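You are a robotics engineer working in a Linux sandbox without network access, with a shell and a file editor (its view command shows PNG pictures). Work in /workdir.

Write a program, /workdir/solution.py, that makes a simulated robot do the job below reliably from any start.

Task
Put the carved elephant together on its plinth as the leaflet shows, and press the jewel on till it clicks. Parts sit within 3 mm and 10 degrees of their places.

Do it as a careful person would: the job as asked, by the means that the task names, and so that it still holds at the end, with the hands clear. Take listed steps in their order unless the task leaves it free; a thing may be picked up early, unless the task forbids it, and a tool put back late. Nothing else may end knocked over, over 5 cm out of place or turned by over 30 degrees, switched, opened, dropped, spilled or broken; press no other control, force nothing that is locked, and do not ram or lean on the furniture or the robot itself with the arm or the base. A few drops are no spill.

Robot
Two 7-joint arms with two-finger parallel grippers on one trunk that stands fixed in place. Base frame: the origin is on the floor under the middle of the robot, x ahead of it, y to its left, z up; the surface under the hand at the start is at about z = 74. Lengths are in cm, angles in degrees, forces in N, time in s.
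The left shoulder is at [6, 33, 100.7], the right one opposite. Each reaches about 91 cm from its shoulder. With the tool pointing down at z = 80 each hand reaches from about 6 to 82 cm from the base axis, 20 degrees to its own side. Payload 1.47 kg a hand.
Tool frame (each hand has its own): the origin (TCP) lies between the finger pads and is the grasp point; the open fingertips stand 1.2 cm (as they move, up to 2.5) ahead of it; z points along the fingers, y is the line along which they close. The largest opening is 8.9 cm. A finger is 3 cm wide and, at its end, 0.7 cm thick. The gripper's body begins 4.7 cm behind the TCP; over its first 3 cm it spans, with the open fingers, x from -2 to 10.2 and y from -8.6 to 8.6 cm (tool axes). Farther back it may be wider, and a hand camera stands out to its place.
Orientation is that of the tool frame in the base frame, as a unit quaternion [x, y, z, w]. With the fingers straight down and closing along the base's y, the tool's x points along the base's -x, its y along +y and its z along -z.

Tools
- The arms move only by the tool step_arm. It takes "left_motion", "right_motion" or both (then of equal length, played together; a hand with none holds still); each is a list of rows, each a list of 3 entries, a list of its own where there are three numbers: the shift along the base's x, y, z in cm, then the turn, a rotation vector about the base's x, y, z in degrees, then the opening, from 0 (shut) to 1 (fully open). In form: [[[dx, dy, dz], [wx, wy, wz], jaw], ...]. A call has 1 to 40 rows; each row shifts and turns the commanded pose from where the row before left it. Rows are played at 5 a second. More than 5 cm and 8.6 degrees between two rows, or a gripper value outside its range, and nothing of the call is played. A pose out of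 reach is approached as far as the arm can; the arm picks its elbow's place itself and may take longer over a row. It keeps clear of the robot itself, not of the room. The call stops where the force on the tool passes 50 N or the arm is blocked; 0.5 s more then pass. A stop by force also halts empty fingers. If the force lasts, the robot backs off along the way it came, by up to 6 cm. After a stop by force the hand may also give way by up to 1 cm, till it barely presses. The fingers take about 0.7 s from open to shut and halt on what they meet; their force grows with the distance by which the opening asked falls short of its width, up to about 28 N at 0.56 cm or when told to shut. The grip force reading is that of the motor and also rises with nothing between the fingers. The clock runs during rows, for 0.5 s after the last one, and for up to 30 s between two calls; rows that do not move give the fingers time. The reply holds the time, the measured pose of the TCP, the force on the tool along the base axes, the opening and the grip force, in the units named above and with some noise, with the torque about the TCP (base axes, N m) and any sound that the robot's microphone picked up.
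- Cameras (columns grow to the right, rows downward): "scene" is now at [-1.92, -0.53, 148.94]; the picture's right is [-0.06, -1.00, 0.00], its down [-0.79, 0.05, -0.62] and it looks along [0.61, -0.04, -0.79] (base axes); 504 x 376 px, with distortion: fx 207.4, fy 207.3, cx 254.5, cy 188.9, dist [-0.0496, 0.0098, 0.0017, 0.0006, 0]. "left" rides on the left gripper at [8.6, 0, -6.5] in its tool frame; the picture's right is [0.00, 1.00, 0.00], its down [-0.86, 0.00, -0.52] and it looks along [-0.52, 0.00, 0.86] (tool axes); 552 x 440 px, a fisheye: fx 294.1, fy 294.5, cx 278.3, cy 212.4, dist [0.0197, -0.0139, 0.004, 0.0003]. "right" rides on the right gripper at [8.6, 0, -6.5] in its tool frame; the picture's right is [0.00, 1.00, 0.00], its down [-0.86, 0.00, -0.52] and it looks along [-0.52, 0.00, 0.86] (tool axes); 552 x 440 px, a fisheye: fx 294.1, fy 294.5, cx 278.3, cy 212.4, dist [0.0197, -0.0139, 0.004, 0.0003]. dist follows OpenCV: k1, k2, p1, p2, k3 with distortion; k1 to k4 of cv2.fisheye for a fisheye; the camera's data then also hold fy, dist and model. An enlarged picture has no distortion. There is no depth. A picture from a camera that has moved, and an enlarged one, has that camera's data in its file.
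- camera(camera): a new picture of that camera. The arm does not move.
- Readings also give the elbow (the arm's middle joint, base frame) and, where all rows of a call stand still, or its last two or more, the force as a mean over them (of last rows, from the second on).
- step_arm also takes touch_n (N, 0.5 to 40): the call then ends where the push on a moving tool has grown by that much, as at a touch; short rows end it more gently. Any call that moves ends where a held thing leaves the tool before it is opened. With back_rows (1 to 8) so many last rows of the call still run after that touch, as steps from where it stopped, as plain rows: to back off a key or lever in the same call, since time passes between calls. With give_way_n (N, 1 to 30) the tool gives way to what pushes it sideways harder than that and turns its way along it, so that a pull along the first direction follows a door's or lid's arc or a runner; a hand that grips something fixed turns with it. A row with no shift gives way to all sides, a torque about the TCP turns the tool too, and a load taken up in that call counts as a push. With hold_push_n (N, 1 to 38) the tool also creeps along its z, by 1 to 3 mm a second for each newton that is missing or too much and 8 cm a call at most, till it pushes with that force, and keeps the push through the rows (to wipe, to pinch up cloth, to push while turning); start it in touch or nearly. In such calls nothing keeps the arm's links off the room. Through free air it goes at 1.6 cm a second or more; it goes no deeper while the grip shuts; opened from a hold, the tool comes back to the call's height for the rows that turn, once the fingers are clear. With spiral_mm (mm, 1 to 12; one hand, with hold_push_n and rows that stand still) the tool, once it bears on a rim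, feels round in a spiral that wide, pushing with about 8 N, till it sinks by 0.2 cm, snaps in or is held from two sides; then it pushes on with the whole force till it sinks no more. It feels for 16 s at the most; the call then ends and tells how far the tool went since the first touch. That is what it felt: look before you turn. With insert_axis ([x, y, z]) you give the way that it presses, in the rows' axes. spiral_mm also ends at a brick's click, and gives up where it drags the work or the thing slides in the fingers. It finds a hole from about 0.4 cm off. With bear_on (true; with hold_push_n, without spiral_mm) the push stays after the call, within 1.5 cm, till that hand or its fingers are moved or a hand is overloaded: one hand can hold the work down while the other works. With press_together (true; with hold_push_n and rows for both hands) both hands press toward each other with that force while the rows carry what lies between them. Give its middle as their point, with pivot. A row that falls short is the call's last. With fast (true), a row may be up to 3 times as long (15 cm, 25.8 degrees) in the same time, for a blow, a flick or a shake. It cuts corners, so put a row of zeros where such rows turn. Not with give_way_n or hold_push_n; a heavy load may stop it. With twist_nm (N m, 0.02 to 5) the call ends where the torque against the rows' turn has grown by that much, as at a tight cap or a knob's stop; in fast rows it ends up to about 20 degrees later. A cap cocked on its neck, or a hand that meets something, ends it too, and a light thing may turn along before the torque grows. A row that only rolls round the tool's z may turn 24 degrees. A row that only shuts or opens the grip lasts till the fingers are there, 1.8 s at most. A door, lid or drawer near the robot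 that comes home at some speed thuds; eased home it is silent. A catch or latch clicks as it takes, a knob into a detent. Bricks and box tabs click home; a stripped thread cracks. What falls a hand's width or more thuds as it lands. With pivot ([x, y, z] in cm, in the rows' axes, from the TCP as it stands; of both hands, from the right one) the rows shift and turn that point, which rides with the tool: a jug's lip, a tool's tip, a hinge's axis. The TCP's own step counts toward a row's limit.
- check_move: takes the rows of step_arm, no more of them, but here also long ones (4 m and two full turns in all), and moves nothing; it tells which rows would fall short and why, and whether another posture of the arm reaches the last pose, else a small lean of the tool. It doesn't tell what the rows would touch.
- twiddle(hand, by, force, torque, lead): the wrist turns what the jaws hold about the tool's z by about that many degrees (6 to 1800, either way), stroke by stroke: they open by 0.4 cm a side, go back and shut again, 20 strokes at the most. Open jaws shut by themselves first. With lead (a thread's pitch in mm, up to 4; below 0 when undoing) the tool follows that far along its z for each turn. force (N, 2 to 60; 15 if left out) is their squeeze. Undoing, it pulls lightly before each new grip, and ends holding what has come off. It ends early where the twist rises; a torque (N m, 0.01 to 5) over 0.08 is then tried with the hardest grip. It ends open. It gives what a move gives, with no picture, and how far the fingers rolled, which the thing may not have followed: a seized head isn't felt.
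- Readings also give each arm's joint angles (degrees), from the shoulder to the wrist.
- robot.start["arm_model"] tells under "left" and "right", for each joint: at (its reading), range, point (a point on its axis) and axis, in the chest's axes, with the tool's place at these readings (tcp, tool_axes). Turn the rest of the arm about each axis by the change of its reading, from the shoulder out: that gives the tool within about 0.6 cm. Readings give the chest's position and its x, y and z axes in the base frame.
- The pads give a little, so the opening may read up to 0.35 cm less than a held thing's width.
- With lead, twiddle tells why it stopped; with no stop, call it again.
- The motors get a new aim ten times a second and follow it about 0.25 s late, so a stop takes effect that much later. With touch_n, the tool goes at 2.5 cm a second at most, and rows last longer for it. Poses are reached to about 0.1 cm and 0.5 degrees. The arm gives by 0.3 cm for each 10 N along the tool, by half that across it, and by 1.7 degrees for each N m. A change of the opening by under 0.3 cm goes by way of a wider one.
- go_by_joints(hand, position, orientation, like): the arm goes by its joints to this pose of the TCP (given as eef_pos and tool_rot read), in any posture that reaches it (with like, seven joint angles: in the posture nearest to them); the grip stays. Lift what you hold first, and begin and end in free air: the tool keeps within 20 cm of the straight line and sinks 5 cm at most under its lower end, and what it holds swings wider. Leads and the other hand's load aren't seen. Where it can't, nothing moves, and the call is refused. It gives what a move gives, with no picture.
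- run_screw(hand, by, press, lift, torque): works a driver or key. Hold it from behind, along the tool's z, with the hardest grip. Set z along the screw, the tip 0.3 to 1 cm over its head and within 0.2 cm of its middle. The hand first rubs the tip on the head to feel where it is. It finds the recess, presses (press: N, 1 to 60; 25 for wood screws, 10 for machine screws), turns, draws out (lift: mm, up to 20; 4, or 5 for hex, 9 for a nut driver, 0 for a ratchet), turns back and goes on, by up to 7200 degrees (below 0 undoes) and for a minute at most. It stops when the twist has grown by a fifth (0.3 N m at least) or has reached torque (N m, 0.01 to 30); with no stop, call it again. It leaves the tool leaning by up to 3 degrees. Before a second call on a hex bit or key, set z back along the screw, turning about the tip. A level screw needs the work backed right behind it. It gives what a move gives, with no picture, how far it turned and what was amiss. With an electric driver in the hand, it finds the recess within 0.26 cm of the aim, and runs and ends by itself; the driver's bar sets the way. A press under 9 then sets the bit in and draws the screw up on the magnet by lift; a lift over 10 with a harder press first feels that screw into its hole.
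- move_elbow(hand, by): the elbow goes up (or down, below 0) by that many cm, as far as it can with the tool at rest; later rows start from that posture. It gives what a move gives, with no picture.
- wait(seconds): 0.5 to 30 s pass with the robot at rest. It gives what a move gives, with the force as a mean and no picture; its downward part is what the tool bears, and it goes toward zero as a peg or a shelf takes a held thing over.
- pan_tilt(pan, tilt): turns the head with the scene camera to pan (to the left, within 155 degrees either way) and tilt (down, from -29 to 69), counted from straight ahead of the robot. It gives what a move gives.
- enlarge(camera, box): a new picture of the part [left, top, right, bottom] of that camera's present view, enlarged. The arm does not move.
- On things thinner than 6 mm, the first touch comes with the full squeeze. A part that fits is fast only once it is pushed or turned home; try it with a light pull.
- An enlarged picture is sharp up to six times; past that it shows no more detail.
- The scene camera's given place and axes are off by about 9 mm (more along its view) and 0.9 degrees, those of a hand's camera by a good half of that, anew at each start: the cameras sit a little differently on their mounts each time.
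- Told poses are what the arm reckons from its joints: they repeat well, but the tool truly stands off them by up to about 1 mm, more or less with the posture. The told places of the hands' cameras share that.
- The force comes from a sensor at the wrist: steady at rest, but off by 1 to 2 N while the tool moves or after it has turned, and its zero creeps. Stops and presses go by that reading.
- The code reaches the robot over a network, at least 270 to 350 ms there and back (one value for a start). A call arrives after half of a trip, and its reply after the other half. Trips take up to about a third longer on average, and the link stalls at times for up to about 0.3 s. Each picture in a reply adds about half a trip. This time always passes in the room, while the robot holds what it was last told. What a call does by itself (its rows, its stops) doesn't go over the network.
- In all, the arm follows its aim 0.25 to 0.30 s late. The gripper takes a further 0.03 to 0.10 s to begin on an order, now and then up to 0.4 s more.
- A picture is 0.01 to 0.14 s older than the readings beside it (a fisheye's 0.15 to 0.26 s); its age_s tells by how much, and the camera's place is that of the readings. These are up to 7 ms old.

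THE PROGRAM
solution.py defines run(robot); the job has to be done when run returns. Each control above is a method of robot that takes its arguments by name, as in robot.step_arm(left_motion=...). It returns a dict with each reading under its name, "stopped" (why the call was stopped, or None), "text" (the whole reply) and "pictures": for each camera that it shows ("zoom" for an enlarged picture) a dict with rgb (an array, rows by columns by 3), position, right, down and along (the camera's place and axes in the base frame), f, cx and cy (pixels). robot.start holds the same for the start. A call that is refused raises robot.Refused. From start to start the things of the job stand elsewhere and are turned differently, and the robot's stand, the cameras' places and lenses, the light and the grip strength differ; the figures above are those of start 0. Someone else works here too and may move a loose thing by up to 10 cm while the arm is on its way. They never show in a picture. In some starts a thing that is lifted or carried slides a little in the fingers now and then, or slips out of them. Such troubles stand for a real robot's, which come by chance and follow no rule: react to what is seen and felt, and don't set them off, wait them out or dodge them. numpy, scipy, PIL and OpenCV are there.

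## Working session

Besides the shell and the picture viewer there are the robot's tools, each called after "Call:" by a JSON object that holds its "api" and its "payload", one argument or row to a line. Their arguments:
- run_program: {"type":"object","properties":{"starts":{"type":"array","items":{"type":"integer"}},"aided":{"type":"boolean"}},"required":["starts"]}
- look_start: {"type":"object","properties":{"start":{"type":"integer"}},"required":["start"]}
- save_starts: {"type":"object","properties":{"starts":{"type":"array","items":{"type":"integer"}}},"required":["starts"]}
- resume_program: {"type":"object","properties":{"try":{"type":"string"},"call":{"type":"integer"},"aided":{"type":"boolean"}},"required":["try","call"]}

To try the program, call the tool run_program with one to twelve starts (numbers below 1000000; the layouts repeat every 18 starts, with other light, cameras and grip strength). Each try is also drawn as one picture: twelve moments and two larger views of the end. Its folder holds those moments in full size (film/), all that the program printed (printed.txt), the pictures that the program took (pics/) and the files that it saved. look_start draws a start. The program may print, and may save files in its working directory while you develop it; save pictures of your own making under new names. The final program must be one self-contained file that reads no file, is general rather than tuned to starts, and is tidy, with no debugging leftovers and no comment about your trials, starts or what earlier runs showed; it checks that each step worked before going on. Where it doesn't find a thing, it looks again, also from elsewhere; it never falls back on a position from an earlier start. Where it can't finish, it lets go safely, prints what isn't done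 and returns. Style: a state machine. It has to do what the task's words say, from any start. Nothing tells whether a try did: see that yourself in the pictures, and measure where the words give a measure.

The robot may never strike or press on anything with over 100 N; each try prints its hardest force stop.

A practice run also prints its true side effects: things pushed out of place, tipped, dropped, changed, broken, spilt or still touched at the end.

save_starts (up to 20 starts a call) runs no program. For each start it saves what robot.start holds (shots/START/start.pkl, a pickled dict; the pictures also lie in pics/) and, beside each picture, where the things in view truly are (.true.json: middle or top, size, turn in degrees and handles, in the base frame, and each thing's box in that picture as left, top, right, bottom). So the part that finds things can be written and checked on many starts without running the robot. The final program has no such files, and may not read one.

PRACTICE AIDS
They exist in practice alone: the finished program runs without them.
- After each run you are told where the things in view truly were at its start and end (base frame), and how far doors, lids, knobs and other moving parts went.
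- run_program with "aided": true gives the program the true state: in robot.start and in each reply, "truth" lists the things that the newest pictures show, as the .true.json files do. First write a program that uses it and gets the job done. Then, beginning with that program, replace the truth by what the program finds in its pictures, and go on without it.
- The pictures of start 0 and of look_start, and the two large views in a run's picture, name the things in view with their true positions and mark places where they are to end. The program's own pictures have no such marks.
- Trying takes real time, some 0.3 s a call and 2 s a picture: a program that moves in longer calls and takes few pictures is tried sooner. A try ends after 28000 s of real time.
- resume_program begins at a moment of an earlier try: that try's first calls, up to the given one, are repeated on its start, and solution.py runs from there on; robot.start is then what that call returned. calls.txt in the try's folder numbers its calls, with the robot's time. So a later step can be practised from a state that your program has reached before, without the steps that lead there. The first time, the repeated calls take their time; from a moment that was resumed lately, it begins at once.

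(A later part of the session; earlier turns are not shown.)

```bash
cd /workdir; cat src/25_kinds.py src/35_search.py src/60_rig.py
```

```text
@dataclass(eq=False)
class Kind:
    """A sort of thing.

    rests: its directions that may point down when it lies about.
    period: the least turn about its z that makes no difference.
    grips: where the pads may touch it, as (middle, closing direction, width, cost).
    depth: how far it slides onto its carrier.
    passable: whether it has room for both hands at once.
    """
    name: str
    shape: Shape
    rests: tuple = (-Z,)
    period: int = 360
    grips: tuple = ()
    depth: float = 0.0
    passable: bool = True

    @property
    def step(self):
        """The spacing of the places at which it is sought."""
        return min(0.25 + 0.07 * self.shape.radius, 1.5)

    @cached_property
    def spins(self):
        return np.array([turn(Z, angle) for angle in range(0, 360, self.period)])

    def resting(self, down, yaw=0):
        """The pose in which it rests on a level surface, with its middle over the origin."""
        pose = turn(Z, yaw) @ swing(down, -Z)
        return shift(*-apply(pose, self.shape.centre)[:2], -apply(pose, self.shape.points)[:, 2].min()) @ pose

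    def resting_poses(self, rests):
        step = 12 if self.shape.radius > 6 else 15
        return [self.resting(down, yaw) for down in rests
                for yaw in range(0, self.period if abs(unit(down)[2]) == 1 else 360, step)]

    def places(self, middle, half):
        return middle + grid(*[np.arange(-h, h + 1e-6, self.step) for h in half])


def fan(middle, angles, width, cost):
    """Grips whose closing direction is turned from y about z by each of the angles."""
    return [(middle, apply(turn(Z, angle), Y), width, cost) for angle in angles]


ROUND = 15
PLINTH = Kind("plinth", plinth_shape(), period=180)
LEG = Kind("leg", leg_shape(), (-Z, X), ROUND, depth=1.0,
           grips=[((0, 0, 4.3), Y, 2.5, 0), ((0, 0, 0.5), Y, 2.4, 1)])
BODY = Kind("body", body_shape(), (-Z, Y, -Y), depth=0.9,
            grips=[((0.3, 0, 2.2), Y, 5.8, 0)])
SADDLE = Kind("saddle", saddle_shape(), (-Z, Z, X, Y), 180, depth=2.3,
              grips=[((0, 0, -2.1), Y, 6.8, 0), ((0, 0, 0.2), X, 4.6, 0.5), ((0, 0, 1.0), Y, 2.8, 1)])
HEAD = Kind("head", head_shape(), (-Z, Y, -Y, -X, Z - 0.25 * X), depth=1.6,
            grips=[((0, 0, 2.4), Y, 4.5, 0), ((0, 0, 2.2), Z, 4.4, 0.5), *fan((0, 0, 2.4), (-45, 45), 4.5, 2.2)])
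TUSK = Kind("tusk", tusk_shape(), (X,), ROUND, depth=1.1, passable=False,
            grips=[((0, 0, 1.0), Y, 0.85, 0), ((0, 0, 1.45), Y, 0.85, 0), ((0, 0, 1.85), Y, 0.8, 0.5),
                   ((0, 0, 2.3), Y, 0.75, 1.5), ((0, 0, 1.44), Z, 5.28, 1.5)])
EAR = Kind("ear", ear_shape(), (X, -X), depth=1.0,
           grips=[((0, 1.7, 0.8), X, 0.55, 0), ((0, 2.5, -2.0), X, 0.55, 1.5), ((0, 2.0, -1.0), Z, 4.9, 1.5)])
TAIL = Kind("tail", tail_shape(), (Y, -Y, 0.15 * Z - X), depth=1.0,
            grips=[((0, 0, 0.65), Y, 1.1, 0), ((-2.03, 0, -2.8), Y, 0.9, 1.5), ((-2.03, 0, -2.8), X, 0.9, 1),
                   ((-0.73, 0, -0.15), X - 0.8 * Z, 2.45, 1.5), ((0, 0, -0.04), Z, 1.86, 2),
                   ((-0.82, 0, -1.47), X + 1.7 * Z, 5.5, 2.5)])
CUP = Kind("cup", cup_shape(), (-Z, Z + 0.5 * X, X), 90, depth=1.0,
           grips=[*fan((0, 0, 1.5), (15, 45, 75), 4.1, 0), ((0, 0, 2.7), Y, 0.6, 2)])
JEWEL = Kind("jewel", jewel_shape(), (-Z, X - 0.2 * Z, X + 0.25 * Z), ROUND, depth=0.95, passable=False,
             grips=[((0, 0, 1.4), Y, 2.3, 0)])
EAR_HOLDER = Kind("ear holder", ear_holder_shape())
TUSK_REST = Kind("tusk rest", tusk_rest_shape())
LEG_HOLDER = Kind("leg holder", leg_holder_shape(), period=180)
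LEAFLET = Kind("leaflet", leaflet_shape())
TABLE = Kind("table", table_shape())
FINGER = Kind("finger", finger_shape())

# What a holder holds, in which poses, and with how much play.
BERTHS = {
    EAR_HOLDER: (EAR, [shift(x, -1.60, HOLDER_TOP + 0.03) @ turn(X, -3) for x in (0, 6.60)], (0.06, 2)),
    TUSK_REST: (TUSK, [shift(-1.48, y, 1.77) @ turn(Y, 89) for y in (2.48, -2.48)], (0.05, 0.06, 0.3, 1, 1.5, 0.01)),
}


class Finder:
    """Slides the outline of a kind of thing over the edges that no known thing accounts for."""
    SECTORS = 16

    def __init__(self, view, kind, known, middle):
        self.view, self.kind = view, kind
        self.shrink = min(1.0, max(2.5 / kind.step, 4) / view.scale(middle))
        self.colours = cv2.resize(view.colours, None, fx=self.shrink, fy=self.shrink, interpolation=cv2.INTER_AREA)
        self.look = np.array(LOOKS[kind.shape.materials[0]])
        self.vivid = self.look[1:].max() > 1
        self.free = ~self.covered(known)
        if self.vivid:
            self.free &= self.tinted(known[0])
        self.maps = {}

    def cells(self, points):
        return np.clip((self.view.project(points) + 0.5) * self.shrink, -1e4, 1e4).astype(np.int32)

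    def covered(self, known):
        mask = np.zeros(self.colours.shape[:2], np.uint8)
        for thing in known:
            cells = self.cells(apply(self.view.pose(thing), thing.shape.points))
            if thing.kind is not TABLE and np.abs(cells).max() < 1e4:
                pieces = np.split(cells, np.cumsum([len(piece) for piece in thing.shape.pieces]))
                for material, corners in zip(thing.shape.materials, pieces):
                    if not self.vivid or material == "paper" or max(LOOKS[material]) > 1:
                        cv2.fillConvexPoly(mask, cv2.convexHull(corners), 1)
        return cv2.dilate(mask, np.ones((5, 5))) > 0

    def tinted(self, table):
        """Where the picture has the sought hue, judged against that of the table."""
        spots = apply(table.pose, grid(*[np.linspace(-1, 1, 40)] * 2, [0]) * TABLE_HALF)
        columns, rows = self.cells(spots[self.view.contains(self.view.project(spots), 2 / self.shrink)]).T
        samples = self.colours[rows, columns][self.free[rows, columns]]
        plain = np.median(samples if len(samples) > 10 else self.colours.reshape(-1, 3), axis=0)
        hue = (self.colours - plain)[..., 1:] @ unit(self.look[1:])
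        return cv2.dilate(np.uint8(hue > 0.35), np.ones((7, 7))) > 0

    def edge_distance(self, contrast, sectors, cells):
        """Distance from the cells to the nearest edge with that contrast and direction."""
        signed = length(contrast) > 0.45 and self.kind is not TABLE
        key = tuple(contrast) if signed else None
        if key not in self.maps:
            image = self.colours @ np.float32(unit(contrast) if signed else X + Z * (self.kind is TABLE))
            strength, angle = cv2.cartToPolar(*(cv2.Sobel(image, -1, k, 1 - k, scale=0.25) for k in (1, 0)))
            strong = self.free & (strength > 0.09 + 0.13 * signed * min(length(contrast), 1.5))
            sector = np.where(strong, angle * self.SECTORS / (2 * np.pi) % self.SECTORS, self.SECTORS).astype(np.uint8)
            count = self.SECTORS if signed else self.SECTORS // 2
            others = [np.uint8(np.append((k - np.arange(self.SECTORS)) % count > 1, 1)) for k in range(count)]
            self.maps[key] = np.array([cv2.distanceTransform(o[sector], cv2.DIST_L2, 3) for o in others]).clip(0, 1e4)
        maps = self.maps[key]
        inside = np.clip(cells, 0, np.array(maps.shape[:0:-1]) - 1)
        return maps[sectors % len(maps), inside[..., 1], inside[..., 0]] + np.abs(cells - inside) @ (1, 1)

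    def rate(self, pose, places):
        """How well the thing, in this pose shifted to each of the nearby places, fits the edges."""
        middle = places.mean(0)
        scale = self.view.scale(middle)
        spacing = self.kind.shape.radius * scale / 6
        outline = self.view.outline(Thing(self.kind, shift(*middle) @ pose), [], spacing, margin=-np.inf)
        sectors = np.round(np.arctan2(*outline.normals.T[::-1]) * self.SECTORS / (2 * np.pi)).astype(int)
        cells = self.cells(outline.points + (places - middle)[:, None])
        total = np.zeros(len(places))
        for contrast in set(map(tuple, outline.contrasts)):
            rows = (outline.contrasts == contrast).all(1)
            distance = self.edge_distance(contrast, sectors[rows], cells[:, rows])
            total += np.exp(-(distance / (0.7 * self.kind.step * scale * self.shrink)) ** 2).sum(1)
        return total / max(len(sectors), 1)

    def guesses(self, poses, places):
        """The best (score, pose) for each pose in each patch of the places that has edges all round."""
        centres = self.cells(places + apply(poses[0], self.kind.shape.centre))
        reach = self.kind.shape.radius * self.view.scale(places) * self.shrink
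        edges = self.edge_distance(-self.look, np.arange(self.SECTORS)[:, None], centres)
        places = places[(edges < reach).sum(0) >= 7]
        patches = np.floor(places[:, :2] / (7 + self.kind.shape.radius)) @ (1, 1000)
        for patch, pose in itertools.product(np.unique(patches), poses):
            scores = self.rate(pose, places[patches == patch])
            yield scores.max(), shift(*places[patches == patch][scores.argmax()]) @ pose


def resting_slack(thing, along=1.0, yaw=10.0):
    """Slack for a loose thing.  Unless it stands upright or lies in its holder it may be leaning on something."""
    if thing.parent and thing.parent.kind in BERTHS:
        _, berths, play = BERTHS[thing.parent.kind]
        return Slack(thing, play, min(berths, key=lambda berth: length(berth[:3, 3] - thing.local[:3, 3])))
    axis, is_round = thing.pose[:3, 2], thing.kind.period == ROUND
    if angle_between(axis, Z) < 2:
        deviations = along, along, 0.02, 0.1, 0.1, 0.01 if is_round else yaw
    else:
        deviations = along, along, 0.25, 0.01 if is_round else 6.0, 6.0, yaw
    frame = shift(*thing.centre) @ turn(Z, np.degrees(np.arctan2(axis[1], axis[0])))
    return Slack(thing, deviations, frame=inverse(thing.pose) @ frame)


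def overlap(thing, others):
    """How deep a thing sticks in the others."""
    skin = apply(thing.pose, np.vstack([thing.shape.skin, [piece.mean(0) for piece in thing.shape.pieces]]))
    return -min([0] + [other.shape.distance(apply(inverse(other.pose), skin), 0.1).min() for other in others])


def search(views, kind, poses, places, known, count=1, enough=0.55, riders=()):
    """Up to so many things that the views show in about one of the poses, shifted to one of the places.

    The known things begin with the table.  Riders, each (kind, local pose), are what stands on the sought thing.
    """
    centres = places + apply(poses[0], kind.shape.centre)
    margins = np.array([view.margin(view.project(centres)) for view in views])
    guesses = []
    for number, view in enumerate(views):
        share = places[(margins.argmax(0) == number) & (margins.max(0) > 0)]
        if len(share):
            guesses += Finder(view, kind, known, share.mean(0)).guesses(poses, share)
    tried = {}
    for guess, pose in sorted(guesses, key=lambda g: -g[0]):
        thing = Thing(kind, pose)
        if len(tried) == 4 + 3 * count or guess < 0.25:
            break
        rivals = [score for other, score in tried.items() if length(thing.centre - other.centre) < 2]
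        if len(rivals) < 4 and max(rivals, default=0) < 0.8 and overlap(thing, known) < 1.2:
            seeing = [view for view in views if view.contains(view.project(thing.centre), -20)]
            group = [thing] + [Thing(*rider, thing) for rider in riders]
            match(seeing, group, [resting_slack(thing)], known + group, 1.5 * kind.step)
            score, share = support(seeing, thing, known + group)
            tried[thing] = score * min(1, 0.6 + share)
    found = []
    for thing in sorted(tried, key=tried.get, reverse=True):
        if tried[thing] > enough and overlap(thing, known + found) < 0.4:
            found.append(thing)
    return found[:count]


# ------------------------------------------------------------------ moving

class Refusal(Setback):
    """The robot would not do what it was asked."""


class Rig:
    """The robot's controls, guarded by what is known of the room."""

    def __init__(self, robot):
        self.robot, self.steady, self.clicked = robot, True, False
        self.hands = left, right = [Hand(robot.start, name) for name in ("left", "right")]
        left.other, right.other = right, left
        self.world = World(self.hands, None, [])

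    def ask(self, control, **arguments):
        try:
            reply = getattr(self.robot, control)(**arguments)
        except self.robot.Refused as refusal:
            raise Refusal(f"the robot refused: {refusal}") from None
        self.clicked |= bool(re.search("heard.*(snap|click)", reply["text"]))
        return reply

    def act(self, control, **arguments):
        reply = self.ask(control, **arguments)
        self.steady = control != "go_by_joints"
        for hand in self.hands:
            hand.read(reply)
        for hand in self.hands:
            if hand.load and hand.opening == 0 and hand.width < 0.4 * hand.load_width:
                raise Setback(f"the {hand.unload().kind.name} slipped out of the fingers")
        return reply

    def settle(self):
        if not self.steady:
            self.act("wait", seconds=0.5)

    def play(self, hand, rows, **options):
        rows = [[list(map(float, six[:3])), list(map(float, six[3:])), float(opening / FULL_OPENING)]
                for six, opening in rows]
        return self.act("step_arm", **{f"{hand.name}_motion": rows}, **options)

    def set_fingers(self, hand, *openings):
        if openings != (hand.opening,):
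            hand.opening = openings[-1]
            self.play(hand, [(np.zeros(6), opening) for opening in openings])

    def glide(self, hand, goal, first=2.0, last=2.0, **options):
        """Moves the tool straight to a pose; the first and the last rows are so long at most."""
        self.settle()
        start = hand.tool.pose
        six = np.concatenate([goal[:3, 3] - start[:3, 3], rotation_vector(goal @ inverse(start))])
        size, marks = max(length(six[:3]), length(six[3:]) / 4, 0.01), [0]
        fastest = 0.5 if options else 2.0
        while marks[-1] < size:
            row = first if first == last else min(first + 0.3 * marks[-1], last + 0.15 * (size - marks[-1]))
            marks.append(min(size, marks[-1] + max(min(row, fastest), size / 39)))
        return self.play(hand, [(six * row / size, hand.opening) for row in np.diff(marks)], **options)

    def sweep(self, hand, goal, **options):
        """Glides through what should be free air."""
        stopped = self.glide(hand, goal, **options)["stopped"]
        if stopped or length(hand.tool.pose[:3, 3] - goal[:3, 3]) > 0.6:
            raise Setback(stopped or "the arm fell short")

    def travel(self, hand, posture):
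        """Takes an arm to a posture round all obstacles; if the robot refuses one way, by another."""
        if np.abs(posture - hand.posture).max() > 4:
            try:
                self.follow(hand, self.find_way(hand, posture))
            except Refusal:
                self.follow(hand, self.find_way(hand, posture))

    def find_way(self, hand, posture):
        """A roomy way, or else a narrow one.  The other arm, if empty, gives way if it has to."""
        way = self.world.way(hand, posture) or self.world.way(hand, posture, NARROW)
        if way is None and not hand.other.load:
            self.follow(hand.other, self.world.way(hand.other, REST_POSTURE, NARROW) or [])
            way = self.world.way(hand, posture, NARROW)
        if way is None:
            hand.arm.refused.append(np.array([hand.posture, posture]))
            raise Setback(f"the {hand.name} arm has no free way")
        return way

    def follow(self, hand, way):
        for posture in way:
            pose = hand.arm.forward(posture[None])[0][0]
            hand.trail.append(hand.posture)
            try:
                reply = self.act("go_by_joints", hand=hand.name, position=pose[:3, 3].tolist(), like=posture.tolist(),
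                                 orientation=Rotation.from_matrix(pose[:3, :3]).as_quat().tolist())
            except Refusal:
                hand.arm.refused.append(np.array([hand.posture, posture]))
                raise
            if reply["stopped"]:
                raise Setback(reply["stopped"])

    def park(self, *hands):
        for hand in hands:
            self.travel(hand, REST_POSTURE)

    def seize(self, hand, part, width):
        """Shuts the fingers on a part; if it is not between them, they open again."""
        opening = hand.opening
        self.set_fingers(hand, min(width + 0.2, opening - 0.35), 0)
        if not max(0.1, 0.85 * width - 0.45) < hand.width < 1.05 * width + 0.35:
            self.set_fingers(hand, opening)
            raise Setback(f"the fingers did not get hold of the {part.kind.name}")
        part.put(part.pose, hand.tool)
        hand.load, hand.load_width = part, hand.width

    def let_go(self, hand):
        self.set_fingers(hand, hand.width + 0.1, hand.width + 0.45, opening_for(hand.width))
```

```bash
cd /workdir; cat src/70_eyes.py
```

```text
# ----------------------------------------------------------------- looking

def leverage(thing, point, slacks):
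    """How a thing shifts at a point, and how it turns, for each freedom of the slacks."""
    table = np.zeros((6, len(slacks), 6))
    for column, slack in enumerate(slacks):
        if thing is not None and thing.rides_on(slack.thing):
            frame = slack.thing.pose @ slack.frame
            table[:3, column, :3] = table[3:, column, 3:] = frame[:3, :3]
            table[:3, column, 3:] = np.radians(np.cross(frame[:3, :3].T, point - frame[:3, 3]).T)
    return table.reshape(6, -1)


class Study:
    """Gathers views till it is clear where a subject is, by itself or against a reference.

    The first of the slacks is the subject's own.
    """
    BEARINGS = [(azimuth, elevation) for elevation in (12, 30, 50, 72) for azimuth in range(-135, 136, 30)]

    def __init__(self, eyes, subject, slacks, point, radius, reference=None):
        self.eyes, self.world = eyes, eyes.world
        self.subject, self.reference, self.slacks, self.point, self.radius = subject, reference, slacks, point, radius
        self.things = [slack.thing for slack in slacks if slack.thing.kind]
        self.views, self.information = [], np.diag(np.concatenate([slack.deviations for slack in slacks]) ** -2.0)

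    def promise(self, view):
        """The information on the slacks that a view gives."""
        slacks = self.slacks + [Slack(view.wobble, view.camera.wobble)]
        matrix = np.diag(np.concatenate([np.zeros(6 * len(self.slacks)), slacks[-1].deviations ** -2.0]))
        scale = view.scale(self.point)
        for thing in self.things:
            if length(thing.centre - self.point) < self.radius + thing.shape.radius:
                outline = view.outline(thing, self.world.scene(), 0.4 * scale)
                table = sensitivity(view, thing, outline, slacks) / (0.07 * scale + 1.2)
                table *= np.where(length(outline.contrasts) > 0.3, 1, 0.4)[:, None]
                matrix += table.T @ table * min(1, 40 / max(len(table), 1), len(table) / 12)
        return matrix[:-6, :-6] - matrix[:-6, -6:] @ np.linalg.solve(matrix[-6:, -6:], matrix[-6:, :-6])

    def doubt(self, more=0):
        """The expected error (cm) in the worst direction; turns count as at the end of a short lever."""
        table = leverage(self.subject, self.point, self.slacks) - leverage(self.reference, self.point, self.slacks)
        axis = self.subject.pose[:3, 2] * (self.subject.kind.period == ROUND)
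        table[3:] = 0.03 * (np.eye(3) - np.outer(axis, axis)) @ table[3:]
        return np.sqrt(np.linalg.eigvalsh(table @ np.linalg.solve(self.information + more, table.T))[-1])

    def look(self, camera):
        """Adds a picture by the camera as it stands, if the subject is in its sight."""
        foreseen = self.eyes.imagine(camera, camera.lens.pose[:3, 3], self.point, self.radius)
        if foreseen.outline(self.subject, self.world.scene(), 6).share > 0.15:
            view = self.eyes.look(camera, self.point, self.radius)
            if view:
                self.views.append(view)
                self.information = self.information + self.promise(view)

    def look_from_elsewhere(self, hand):
        """Takes a free hand to a handy place where its camera helps much.  Tells whether there is such a place."""
        doubts, options = [], []
        for azimuth, elevation in self.BEARINGS:
            direction = apply(turn(Z, azimuth) @ turn(Y, elevation), X)
            foreseen = self.eyes.imagine(hand.camera, self.point - 28 * direction, self.point, self.radius, hand)
            more = self.promise(foreseen)
            doubts.append((self.doubt(more) + 0.1 * self.doubt(more - 0.9 * self.information), direction))
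        for doubt, direction in sorted(doubts, key=by_score):
            if len(options) < 16:
                options += [(cost + 5 * np.log(doubt), posture)
                            for cost, posture in self.eyes.vantages(hand, self.point, direction)]
        if not self.eyes.take_vantage(hand, options):
            return False
        self.look(hand.camera)
        return True

    def fit(self, reach):
        wobbles = [Slack(view.wobble, view.camera.wobble, np.eye(4)) for view in self.views]
        match(self.views, self.things, self.slacks + wobbles, self.world.scene(), reach)

    def cast_about(self, offsets):
        """Where the subject fits poorly, fits it again from each offset of its slack and keeps the best."""
        subject, own = self.subject, self.slacks[0]
        score, share = self.support(subject)
        if score > 0.7 or share == 0 or self.doubt() > 0.15:
            return self
        tried = [(score + 0.08, subject.local)]
        for six in offsets:
            subject.local = own.rest @ untwist(six) @ inverse(own.frame)
            slack = Slack(subject, 2 * own.deviations, frame=own.frame)
            match(self.views, [subject], [slack], self.world.scene(), 0.8)
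            fit, seen = self.support(subject)
            tried.append((fit * min(1, 1.5 * seen / share), subject.local))
            if tried[-1][0] > 0.8:
                break
        subject.local = max(tried, key=by_score)[1]
        own.rest = subject.local @ own.frame
        self.fit(0.3)
        return self

    def support(self, thing):
        return support(self.views, thing, self.world.scene())

    def refutes(self, thing):
        score, share = self.support(thing)
        return score < 0.45 and share > 0.25

    def pursue(self, cameras, helper, tolerance, reach):
        """Looks with the cameras as they stand, then with the helping hand from elsewhere if doubt remains."""
        for camera in cameras:
            self.look(camera)
        for _ in range(2):
            if helper is None or self.doubt() < tolerance or not self.look_from_elsewhere(helper):
                break
        self.fit(reach)
        return self


class Eyes:
    """Takes pictures with the three cameras and keeps the world's things up to date."""
    STOCK = {PLINTH: 1, SADDLE: 1, BODY: 1, HEAD: 1, LEG: 4, JEWEL: 1, CUP: 1,
             EAR_HOLDER: 1, LEG_HOLDER: 1, TUSK_REST: 1, EAR: 2, TUSK: 2, TAIL: 1}

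    def __init__(self, rig):
        self.rig, self.world, self.head = rig, rig.world, None

    def screens(self, *hands):
        """Balls round all of the arms but their fingers."""
        return np.vstack([hand.balls()[-hand.bulk:] for hand in hands])

    def imagine(self, camera, eye, point, radius, moved=None):
        """The view of a point that a camera would have from some place, with one hand out of the picture."""
        lens = Thing(local=swing(Z, point - eye), parent=Thing(local=shift(*eye)))
        focal = min(camera.size[1] / 2 * length(point - eye) / radius, 6 * camera.focal)
        hands = [hand for hand in self.rig.hands if hand is not moved]
        frozen = {moved.tool: shift(0, 0, 0)} if moved else {}
        return View(lens, focal, camera.size / 2, camera.size, None, frozen, self.screens(*hands), camera)

    def look(self, camera, point, radius):
        """An enlarged picture of a ball, or None if the camera faces away from it."""
        window = camera.window(point, radius)
        if window is None:
            return None
        self.rig.settle()
        picture = self.rig.ask("enlarge", camera=camera.name, box=window)["pictures"]["zoom"]
        return self.view(camera, picture, picture["rgb"])

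    def view(self, camera, picture, rgb):
        if camera is not self.head:
            camera.carrier.local = told_pose(picture) @ inverse(camera.mount)
        frozen = {thing: thing.local for hand in self.rig.hands for thing in [hand.tool] + hand.fingers}
        return View(camera.lens, picture["f"], (picture["cx"], picture["cy"]), rgb.shape[1::-1], rgb, frozen,
                    self.screens(*self.rig.hands), camera)

    def vantages(self, hand, point, direction, distances=(22, 28, 36)):
        """The best few postures, each after its cost, in which a hand's camera sees a point in that direction."""
        ray = shift(*point) @ swing(Z, direction)
        choices = grid(range(0, 360, 30), distances, (0, -20))
        lenses = np.array([ray @ turn(Z, roll) @ shift(0, 0, -far) @ turn(X, aim) for roll, far, aim in choices])
        others = hand.other.balls()
        postures, costs = self.world.postures(hand, lenses @ inverse(hand.camera.mount), others, haste=0.01)
        costs += 0.03 * choices[:, 1]
        rows = np.argsort(costs)[:min(np.isfinite(costs).sum(), 12)]
        rows = rows[self.world.arm_clearance(hand, postures[rows], others) > 2.6][:2]
        return list(zip(costs[rows], postures[rows]))

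    def take_vantage(self, hand, options):
        """Takes a hand to the best of some vantages to which there is a short way.  Tells whether there is one."""
        for _, posture in sorted(options, key=by_score)[:10]:
            if len(self.world.way(hand, posture) or ()) in (1, 2):
                self.rig.travel(hand, posture)
                return True
        return False

    def find_table(self, pan):
        """Turns the head and seeks the table and the leaflet.  The head's camera is tied to the table from then on."""
        self.rig.act("pan_tilt", pan=pan, tilt=50)
        picture = self.rig.ask("camera", camera="scene")["pictures"]["scene"]
        matrix = np.array([[picture["f"], 0, picture["cx"]], [0, picture["fy"], picture["cy"]], [0, 0, 1]])
        self.head = Camera("scene", picture, Thing(local=told_pose(picture)), wobble=(0.15, 0.1))
        whole = [self.view(self.head, picture, cv2.undistort(picture["rgb"], matrix, np.array(picture["dist"])))]
        ahead = np.array([65, -5, TABLE_HEIGHT])
        leaflets = search(whole, LEAFLET, turns(Z, np.arange(-20, 21, 5)), LEAFLET.places(ahead + 10 * X, (25, 25, 0)),
                          [], enough=0.4)
        tables = search(whole, TABLE, turns(Z, [-3, 0, 3]), TABLE.places(ahead, (20, 20, 0)), [], enough=0.3)
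        if not tables or not leaflets:
            raise Setback("the table with the leaflet is not in sight")
        table, leaflet = tables[0], leaflets[0]
        tiles = self.tiles(table)
        for views, reach in ((whole, 3), (tiles, 1)):
            match(views, [table], [Slack(table, (2, 2, 1.5, 1, 1, 2))], leaflets, reach)
        self.head.carrier.put(self.head.carrier.pose, table)
        table.local = shift(*table.pose[:2, 3], TABLE_HEIGHT) @ turn(Z, heading(table.pose))
        leaflet.put(leaflet.pose, table)
        for views, reach in ((whole, 4), (whole + tiles, 1)):
            match(views, leaflets, [resting_slack(leaflet, 3)], tables, reach)
        self.world.table, self.world.things = table, leaflets
        return tiles

    def tiles(self, table):
        views = [self.look(self.head, spot, 16.5) for spot in apply(table.pose, grid((14, -17), (31, 0, -31), [0]))]
        return [view for view in views if view]

    def missing(self):
        return Counter(self.STOCK) - Counter(thing.kind for thing in self.world.things)

    def haunts(self, kind, thorough):
        """Pairs of poses and places in which a kind of thing is sought, the likelier first."""
        table = self.world.table.pose[:3, 3]
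        if thorough or kind not in (EAR, TUSK):
            places = kind.places(table, TABLE_HALF)
            poses = kind.resting_poses(kind.rests if thorough or kind is TAIL else kind.rests[:1])
            yield poses, places
            if thorough and kind.grips:
                beside = self.world.clearance(np.insert(places + 3 * Z, 3, 0, axis=1)[:, None]) < FAR
                yield poses, np.vstack([places[beside] + up * Z for up in (0.7, 1.8)])

    def review(self, views):
        """Strikes out the things that are gone from their places, and tells whether there were any."""
        world, gone = self.world, []
        for thing in world.things:
            if thing.parent is None:
                gone.append(thing)
            elif thing.kind is not LEAFLET and thing.parent.kind in (TABLE, *BERTHS):
                score, share = support(views, thing, world.scene())
                if score < 0.6 and share > 0.4:
                    match(views, [thing], [resting_slack(thing, 0.3, 3)], world.scene(), 0.5)
                    if support(views, thing, world.scene())[0] < 0.5:
                        gone.append(thing)
        for thing in gone:
            if thing.kind is PLINTH:
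                self.follow_plinth(views, thing)
            else:
                world.things = [other for other in world.things if not other.rides_on(thing)]
        return bool(gone)

    def follow_plinth(self, views, plinth):
        """Seeks the plinth, with all that is on it, round the place where it was."""
        group = [thing for thing in self.world.things if thing.rides_on(plinth)]
        riders = [(thing.kind, inverse(plinth.pose) @ thing.pose) for thing in group if thing is not plinth]
        found = search(views, PLINTH, turns(Z, heading(plinth.pose) + np.arange(-84, 85, 12)),
                       PLINTH.places(plinth.pose[:3, 3], (14, 14, 0)), self.world.known(*group), riders=riders)
        if not found:
            raise Setback("the plinth is not in sight")
        plinth.put(found[0].pose, self.world.table)

    def scout(self, hands, kind, last_seen):
        """Looks down on the table with the hands' cameras till a thing turns up, first where the head cannot see."""
        spots = apply(self.world.table.pose, grid(np.arange(-30, 20, 2), np.arange(-44, 45, 2), [0.5]))
        eye, wanted = self.head.lens.pose[:3, 3], self.missing()[kind]
        odds = 0.03 + (length((spots - last_seen)[:, :2]) < 8)
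        for thing in self.world.known(*self.world.of(LEAFLET))[1:]:
            back = inverse(thing.pose)
            odds += np.isfinite(thing.shape.cast(apply(back, eye), unit(spots - eye) @ back[:3, :3].T)).any(1)
        neighbours = cdist(spots, spots) < 13
        while odds.sum() > 0.5 and self.missing()[kind] == wanted:
            patch = neighbours[(neighbours @ odds).argmax()]
            spot = np.average(spots[patch], 0, odds[patch])
            odds[patch] = 0
            hand = min(hands, key=lambda h: length(h.arm.shoulder - spot))
            self.rig.park(hand.other)
            toward = swing(X, (spot - hand.arm.shoulder) * (1, 1, 0))
            for elevation in (88, 72, 55):
                if self.take_vantage(hand, self.vantages(hand, spot, apply(toward @ turn(Y, elevation), X), (34, 40))):
                    self.take_stock([self.look(hand.camera, spot, 16)], thorough=True)
                    break

    def take_stock(self, views, thorough):
        """Adds the missing things that the views show: first the plain ones, then those among or behind them."""
        for enough in (0.72, 0.6):
            for kind in self.missing():
                for poses, places in self.haunts(kind, thorough):
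                    if self.missing()[kind]:
                        for thing in search(views, kind, poses, places, self.world.known(), self.missing()[kind], enough):
                            thing.put(thing.pose, self.world.table)
                            self.world.things.append(thing)
            self.fill_berths(views)

    def fill_berths(self, views):
        for holder in [thing for thing in self.world.things if thing.kind in BERTHS]:
            kind, berths, _ = BERTHS[holder.kind]
            for thing in [Thing(kind, berth, holder) for berth in berths]:
                if self.missing()[kind] and all(length(thing.centre - t.centre) > 2 for t in self.world.of(kind)):
                    match(views, [thing], [resting_slack(thing)], self.world.scene(), 0.4)
                    if support(views, thing, self.world.scene())[0] > 0.5:
                        self.world.things.append(thing)

    def calibrate(self):
        """Finds how the cameras truly sit, by looking at the things round the plinth from several sides."""
        world, table, plinth = self.world, self.world.table, self.world.of(PLINTH)[0]
        marks = [thing for thing in world.things if angle_between(thing.pose[:3, 2], Z) < 1 and thing.parent is table]
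        slacks = [Slack(table, (2, 2, 0.3, 0.02, 0.02, 1.5)), Slack(self.head.lens, (1, 0.7))]
        slacks += [resting_slack(thing, 0.4, 3) for thing in marks]
        views = self.tiles(table)
        for hand in self.rig.hands:
            slacks.append(Slack(hand.camera.lens, (0.5, 0.5, 0.9, 0.5, 0.5, 0.5), hand.camera.mount))
            toward = swing(X, (plinth.centre - hand.arm.shoulder) * (1, 1, 0))
            count = len(views)
            for azimuth, elevation, far in ((0, 65, 38), (-65, 45, 24), (65, 45, 24), (0, 30, 26), (0, 88, 22)):
                direction = apply(toward @ turn(Z, azimuth) @ turn(Y, elevation), X)
                if self.take_vantage(hand, self.vantages(hand, plinth.centre, direction, (far, far + 6))):
                    views.append(self.look(hand.camera, plinth.centre, 0.5 * far))
                    reach = 1.2 if len(views) > count + 1 else 3.0
                    match(views[6:], marks, slacks[:1] + slacks[2 + len(marks):], world.scene(), reach)
            if len(views) < count + 3 or support(views[count:], plinth, world.scene())[0] < 0.5:
                raise Setback(f"the {hand.name} camera got no good views of the plinth")
            self.rig.park(hand)
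        wobbles = [Slack(view.wobble, view.camera.wobble) for view in views if view.camera is not self.head]
        match(views, marks + [table], slacks + wobbles, world.scene(), 0.7)
        return views
```

```bash
cd /workdir; cat src/30_vision.py; grep -n -i -A12 "def tail\|def tusk" src/20_models.py | head -60
```

```text
# ------------------------------------------------------------------ vision

# How light, red and yellow each material looks beside the table top.
LOOKS = {
    "table": (0, 0, 0), "room": (-0.1, -0.3, -0.45), "paper": (0.4, -0.35, -0.45),
    "red": (-0.6, 1.2, -0.1), "cloth": (-0.4, 2.2, -0.4), "gold": (0, 0.35, 1.2),
    "pale": (0.05, 0, 0.1), "ivory": (0.3, -0.15, -0.2), "oak": (-0.35, 0.2, 0.1),
    "dark": (-0.8, -0.1, -0.5), "black": (-1.5, -0.4, -0.5), "hole": (-2.2, 0.5, 0),
}
CHANNELS = np.array([[1 / 3, 1 / 3, 1 / 3], [2.5, -2.5, 0], [0, 1.5, -1.5]], np.float32)


class Thing:
    """Something with a pose relative to its parent.  Without a kind it is a bare frame."""

    def __init__(self, kind=None, local=np.eye(4), parent=None):
        self.kind, self.shape, self.local, self.parent = kind, kind and kind.shape, local, parent

    @property
    def pose(self):
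        return self.local if self.parent is None else self.parent.pose @ self.local

    @property
    def centre(self):
        return apply(self.pose, self.shape.centre)

    def put(self, pose, parent=None):
        self.parent, self.local = parent, pose if parent is None else inverse(parent.pose) @ pose

    def rides_on(self, other):
        return self is other or (self.parent is not None and self.parent.rides_on(other))


@dataclass
class Outline:
    """Sample points on the visible edges of a thing."""
    points: np.ndarray
    pixels: np.ndarray
    normals: np.ndarray
    contrasts: np.ndarray
    edges: np.ndarray
    share: float


def edge_evidence(steps, contrasts):
    """Strength of colour steps, chiefly of those that go the expected way."""
    trust = 0.8 * np.minimum(1, length(contrasts) / 0.7)
    return trust * np.maximum(0, (steps * unit(contrasts)).sum(-1)) + (1 - trust) * length(steps)


class View:
    """A picture without distortion, with the robot's state at that moment.

    The lens rides on a frame whose told pose may be a little off: by the wobble.
    """

    def __init__(self, lens, focal, centre, size, rgb=None, frozen=None, spheres=NO_BALLS, camera=None):
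        self.lens, self.focal, self.centre, self.size = lens, focal, np.array(centre), np.array(size)
        self.rgb, self.frozen, self.spheres, self.camera = rgb, frozen or {}, spheres, camera
        self.wobble = Thing()

    @cached_property
    def colours(self):
        return np.log(cv2.GaussianBlur(self.rgb.astype(np.float32), (0, 0), 0.8) + 14) @ CHANNELS.T

    def chain(self, thing):
        """The pose of a thing in this picture, and those of the frames that carry it."""
        if thing is None:
            return np.eye(4), {}
        pose, frames = self.chain(thing.parent)
        pose = frames[thing] = pose @ self.frozen.get(thing, thing.local)
        if thing is self.lens.parent:
            pose = frames[self.wobble] = pose @ self.wobble.local
        return pose, frames

    def pose(self, thing=None):
        return self.chain(thing or self.lens)[0]

    def project(self, points):
        seen = apply(inverse(self.pose()), points)
        return self.centre + self.focal * seen[..., :2] / np.maximum(seen[..., 2:], 1e-3)

    def margin(self, pixels):
        return np.minimum(pixels, self.size - 1 - pixels).min(-1)

    def contains(self, pixels, margin=3):
        return self.margin(pixels) > margin

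    def scale(self, points):
        """Pixels per cm at the points."""
        return self.focal / np.maximum(apply(inverse(self.pose()), points)[..., 2], 2)

    def behind_robot(self, points):
        eye = self.pose()[:3, 3]
        spheres = self.spheres[length(self.spheres[:, :3] - eye) > self.spheres[:, 3] + 2]
        along = unit(points - eye) @ (spheres[:, :3] - eye).T
        aside = length(spheres[:, :3] - eye) ** 2 - along ** 2
        return ((aside < spheres[:, 3] ** 2) & (along > 0) & (along < length(points - eye)[:, None])).any(1)

    def outline(self, thing, scene, spacing, margin=3):
        shape, pose, eye = thing.shape, self.pose(thing), self.pose()[:3, 3]
        ends, faces, owner = shape.edges
        facing = faces[..., :3] @ apply(inverse(pose), eye) + faces[..., 3] > 0
        sharp = (faces[:, 0, :3] * faces[:, 1, :3]).sum(1) < 0.62
        edges = np.flatnonzero((facing[:, 0] != facing[:, 1]) | (facing.all(1) & sharp))
        first, last = (apply(pose, shape.points[ends[edges, k]]) for k in (0, 1))
        runs = self.project(last) - self.project(first)
        lengths = np.minimum(length(runs), 3000) + 1e-9
        stations = np.arange(spacing / 2, lengths.sum(), spacing)
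        rows = np.searchsorted(np.cumsum(lengths), stations)
        left = (np.cumsum(lengths)[rows] - stations) / lengths[rows]
        points, edges = last[rows] + (first - last)[rows] * left[:, None], edges[rows]
        pixels, normals = self.project(points), unit(runs[rows, ::-1] * (1, -1))
        outward = self.project(points + 0.01 * faces[edges, :, :3].sum(1) @ pose[:3, :3].T) - pixels
        normals *= np.where((normals * outward).sum(1) < 0, -1, 1)[:, None]

        rays, depth = unit(points - eye), length(points - eye)
        gap, beyond = np.full(len(rays), np.inf), np.full(len(rays), "room", "U5")
        material, crease, own = shape.materials[owner[edges]], facing[edges].all(1), None
        for other in [thing] + [t for t in scene if t is not thing]:
            back = inverse(self.pose(other))
            middle = apply(self.pose(other), other.shape.centre) - eye
            near = np.flatnonzero(middle @ middle - (rays @ middle) ** 2 < other.shape.radius ** 2 + 0.1)
            near = near if own is None else near[own[near]]
            if len(near):
                hits = other.shape.cast(apply(back, eye), rays[near] @ back[:3, :3].T) - depth[near, None]
                if other is thing:
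                    hits[np.arange(len(near)), owner[edges[near]]] = np.inf
                closer = hits.min(1) < gap[near]
                gap[near[closer]] = hits.min(1)[closer]
                beyond[near[closer]] = other.shape.materials[hits.argmin(1)[closer]]
            if other is thing:
                own = (gap > -0.06) & ((beyond != material) | (gap > np.where(crease, 0.05, 0.5)))
        keep = own & (gap > -0.12) & self.contains(pixels, margin) & ~self.behind_robot(points)
        contrasts = np.array([np.subtract(LOOKS[b], LOOKS[m]) for m, b in zip(material[keep], beyond[keep])])
        contrasts = contrasts.reshape(-1, 3) * (~crease | (material == "hole"))[keep, None]
        return Outline(points[keep], pixels[keep], normals[keep], contrasts, edges[keep],
                       keep.sum() / max(own.sum(), 1))

    def edges_across(self, outline, reach):
        """Offsets (pixels) and strengths of the picture's edges across each sample."""
        offsets = np.arange(-int(reach) - 3, int(reach) + 4)
        spots = outline.pixels[:, None] + outline.normals[:, None] * offsets[:, None]
        along = outline.normals[:, None, ::-1] * (1, -1)
        profile = sum(cv2.remap(self.colours, (spots + k * along).astype(np.float32), None, cv2.INTER_LINEAR,
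                                borderMode=cv2.BORDER_REPLICATE) for k in (-2, 0, 2)) / 3
        steps = profile[:, 3:] - profile[:, :-3]
        evidence = edge_evidence(steps, outline.contrasts[:, None])
        before, here, after = evidence[:, :-2], evidence[:, 1:-1], evidence[:, 2:]
        peak = (here > before) & (here >= after)
        fine = np.where(peak, 0.5 * (before - after) / np.minimum(before + after - 2 * here, -1e-6), 0)
        toward_light = 0.6 * steps[:, 1:-1, 0]  # on a logarithmic scale a blurred edge seems to lie in the dark
        return offsets[1:-4] + 1.5 + fine + toward_light, here * peak

    def support(self, thing, scene):
        """How well the picture bears out a thing's pose (0 to 1), and the share of it in sight."""
        outline = self.outline(thing, scene, 4)
        if len(outline.points) < 6:
            return 0.0, 0.0
        blur = 0.8 + 0.025 * self.scale(outline.points.mean(0))
        offsets, strength = self.edges_across(outline, 3 * blur)
        needed = 0.04 + 0.08 * np.minimum(length(outline.contrasts), 1.5)[:, None]
        found = np.minimum(strength / needed / 2, 1) * np.exp(-0.5 * (offsets / blur) ** 4)
        return found.max(1).mean(), outline.share


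class Slack:
    """How far a frame may be from a given local pose: six deviations, in the axes of `frame`."""

    def __init__(self, thing, deviations, local=None, frame=np.eye(4)):
        self.thing, self.frame = thing, frame
        self.deviations = np.repeat(deviations, 3) if len(deviations) == 2 else np.array(deviations)
        self.rest = (thing.local if local is None else local) @ frame

    def offset(self):
        return twist(inverse(self.rest) @ self.thing.local @ self.frame)

    def move(self, six):
        self.thing.local = self.thing.local @ self.frame @ untwist(six) @ inverse(self.frame)


def sensitivity(view, thing, outline, slacks):
    """By how many pixels each sample moves across its edge for each freedom of the slacks."""
    camera, carrying_lens = view.chain(view.lens)
    carrying_thing = view.chain(thing)[1]
    seen = apply(inverse(camera), outline.points)
    lean = -(outline.normals * seen[:, :2]).sum(1) / seen[:, 2]
    pull = np.column_stack([outline.normals, lean]) * view.focal / seen[:, 2:] @ camera[:3, :3].T
    table = np.zeros((len(pull), len(slacks), 6))
    for column, slack in enumerate(slacks):
        for sign, frames in ((1, carrying_thing), (-1, carrying_lens)):
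            if slack.thing in frames:
                frame = frames[slack.thing] @ slack.frame
                force = pull @ frame[:3, :3]
                moment = np.radians(np.cross(apply(inverse(frame), outline.points), force))
                table[:, column] += sign * np.hstack([force, moment])
    return table.reshape(len(pull), 6 * len(slacks))


def match(views, things, slacks, scene, reach):
    """Moves the slack frames till the things' outlines lie on edges, sought within reach (cm)."""
    stiffness = np.concatenate([slack.deviations for slack in slacks]) ** -2.0
    for span in np.geomspace(reach, 0.08, 2 + (reach > 0.15) + (reach > 0.6)):
        terms = []
        for view, thing in itertools.product(views, things):
            outline = view.outline(thing, scene, np.clip(view.scale(view.pose(thing)[:3, 3]) / 6, 3, 8))
            if len(outline.points) > 3:
                scale = view.scale(outline.points.mean(0))
                offsets, strength = view.edges_across(outline, 2 + span * scale)
                terms.append((sensitivity(view, thing, outline, slacks), offsets,
                              np.minimum(strength, 0.7) ** 2, scale))
        start = np.concatenate([slack.offset() for slack in slacks])
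        step = np.zeros(len(start))
        for fraction in np.geomspace(0.5, 0.15, 7):
            matrix, vector = np.diag(stiffness), -stiffness * start
            for table, offsets, strength, scale in terms:
                blur = 0.6 + fraction * span * scale
                odds = strength * np.exp(-0.5 * ((offsets - (table @ step)[:, None]) / blur) ** 2)
                total = odds.sum(1) + 1e-12
                weighted = table.T * total / (total + 0.01) / (1 + (0.04 + 0.5 * fraction * span) * scale) ** 2
                matrix = matrix + weighted @ table
                vector = vector + weighted @ ((odds * offsets).sum(1) / total)
            step = np.linalg.solve(matrix, vector)
        for slack, six in zip(slacks, step.reshape(-1, 6)):
            slack.move(six)


def support(views, thing, scene):
    """Support for a thing's pose over several views, and the largest share of it in sight."""
    scores, shares = np.array([(0, 0)] + [view.support(thing, scene) for view in views]).T
    return scores @ shares / max(shares.sum(), 1e-9), shares.max()


77:def tusk_shape():
78-    return Shape(
79-        ("ivory", lathe((0, 0.43), (1.19, 0.42), (2.33, 0.36), (3.36, 0.25), (4.18, 0.07))),
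80-        ("pale", lathe((-1.10, 0.19), (-0.90, 0.30), (0, 0.30))))
81-
82-
83-def ear_shape():
84-    half, crown, pit, chin, cheek = 0.24, (1.42, 1.47), (0.91, 0), (1.24, -0.21), (1.49, -0.96)
85-    return Shape(
86-        ("red", post((0, half, 0.45), (-0.78, half, 0.45), (-1.00, 0.14, 0.34))),
87-        ("red", plate(half, (-0.53, 0), (-0.56, 0.61), (0.41, 1.19), crown, pit)),
88-        ("red", plate(half, pit, crown, chin)),
89-        ("red", plate(half, chin, crown, cheek)),
--
94:def tail_shape():
95-    return Shape(
96-        ("red", post((0, 0.30, 0.29), (-0.74, 0.30, 0.29), (-0.97, 0.18, 0.17))),
97-        ("red", post((0, 0.55, 0.54), (0.89, 0.55, 0.54))),
98-        *tube("red", (-0.35, 0.60, 0.33), (-0.93, 0.62, 0.36), (-1.49, 0.25, 0.35), (-1.83, -0.37, 0.32),
99-              (-1.93, -1.14, 0.28), (-1.94, -1.98, 0.30), (-2.04, -2.80, 0.45), (-2.11, -3.23, 0.42),
100-              (-2.17, -3.68, 0.20), (-2.19, -3.82, 0.08)))
101-
102-
103-def cup_shape():
104-    petal = np.vstack([lathe((z, r), count=12) + x * X for z, r, x in
105-                       ((0, 0.31, 0.90), (0.43, 0.43, 1.38), (1.06, 0.55, 1.55), (1.95, 0.54, 1.55),
106-                        (CUP_TOP, 0.51, 1.55))])
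--
129:def tusk_rest_shape():
130-    return Shape(
131-        ("oak", post((0, 2.80, 5.00), (0.80, 2.80, 5.00))),
132-        *[("oak", post((0.80, 0.30, 5.00), (1.82, 0.30, 5.00)) + x * X) for x in (-2.08, 1.30)])
133-
134-
135-def leg_holder_shape():
136-    return Shape(
137-        ("oak", post((0, 10.2, 2.80), (2, 10.2, 2.80))),
138-        *[("hole", round_hole(2, 0.45) + k * 2.60 * X) for k in (-3, -1, 1, 3)])
139-
140-
141-def leaflet_shape():
```

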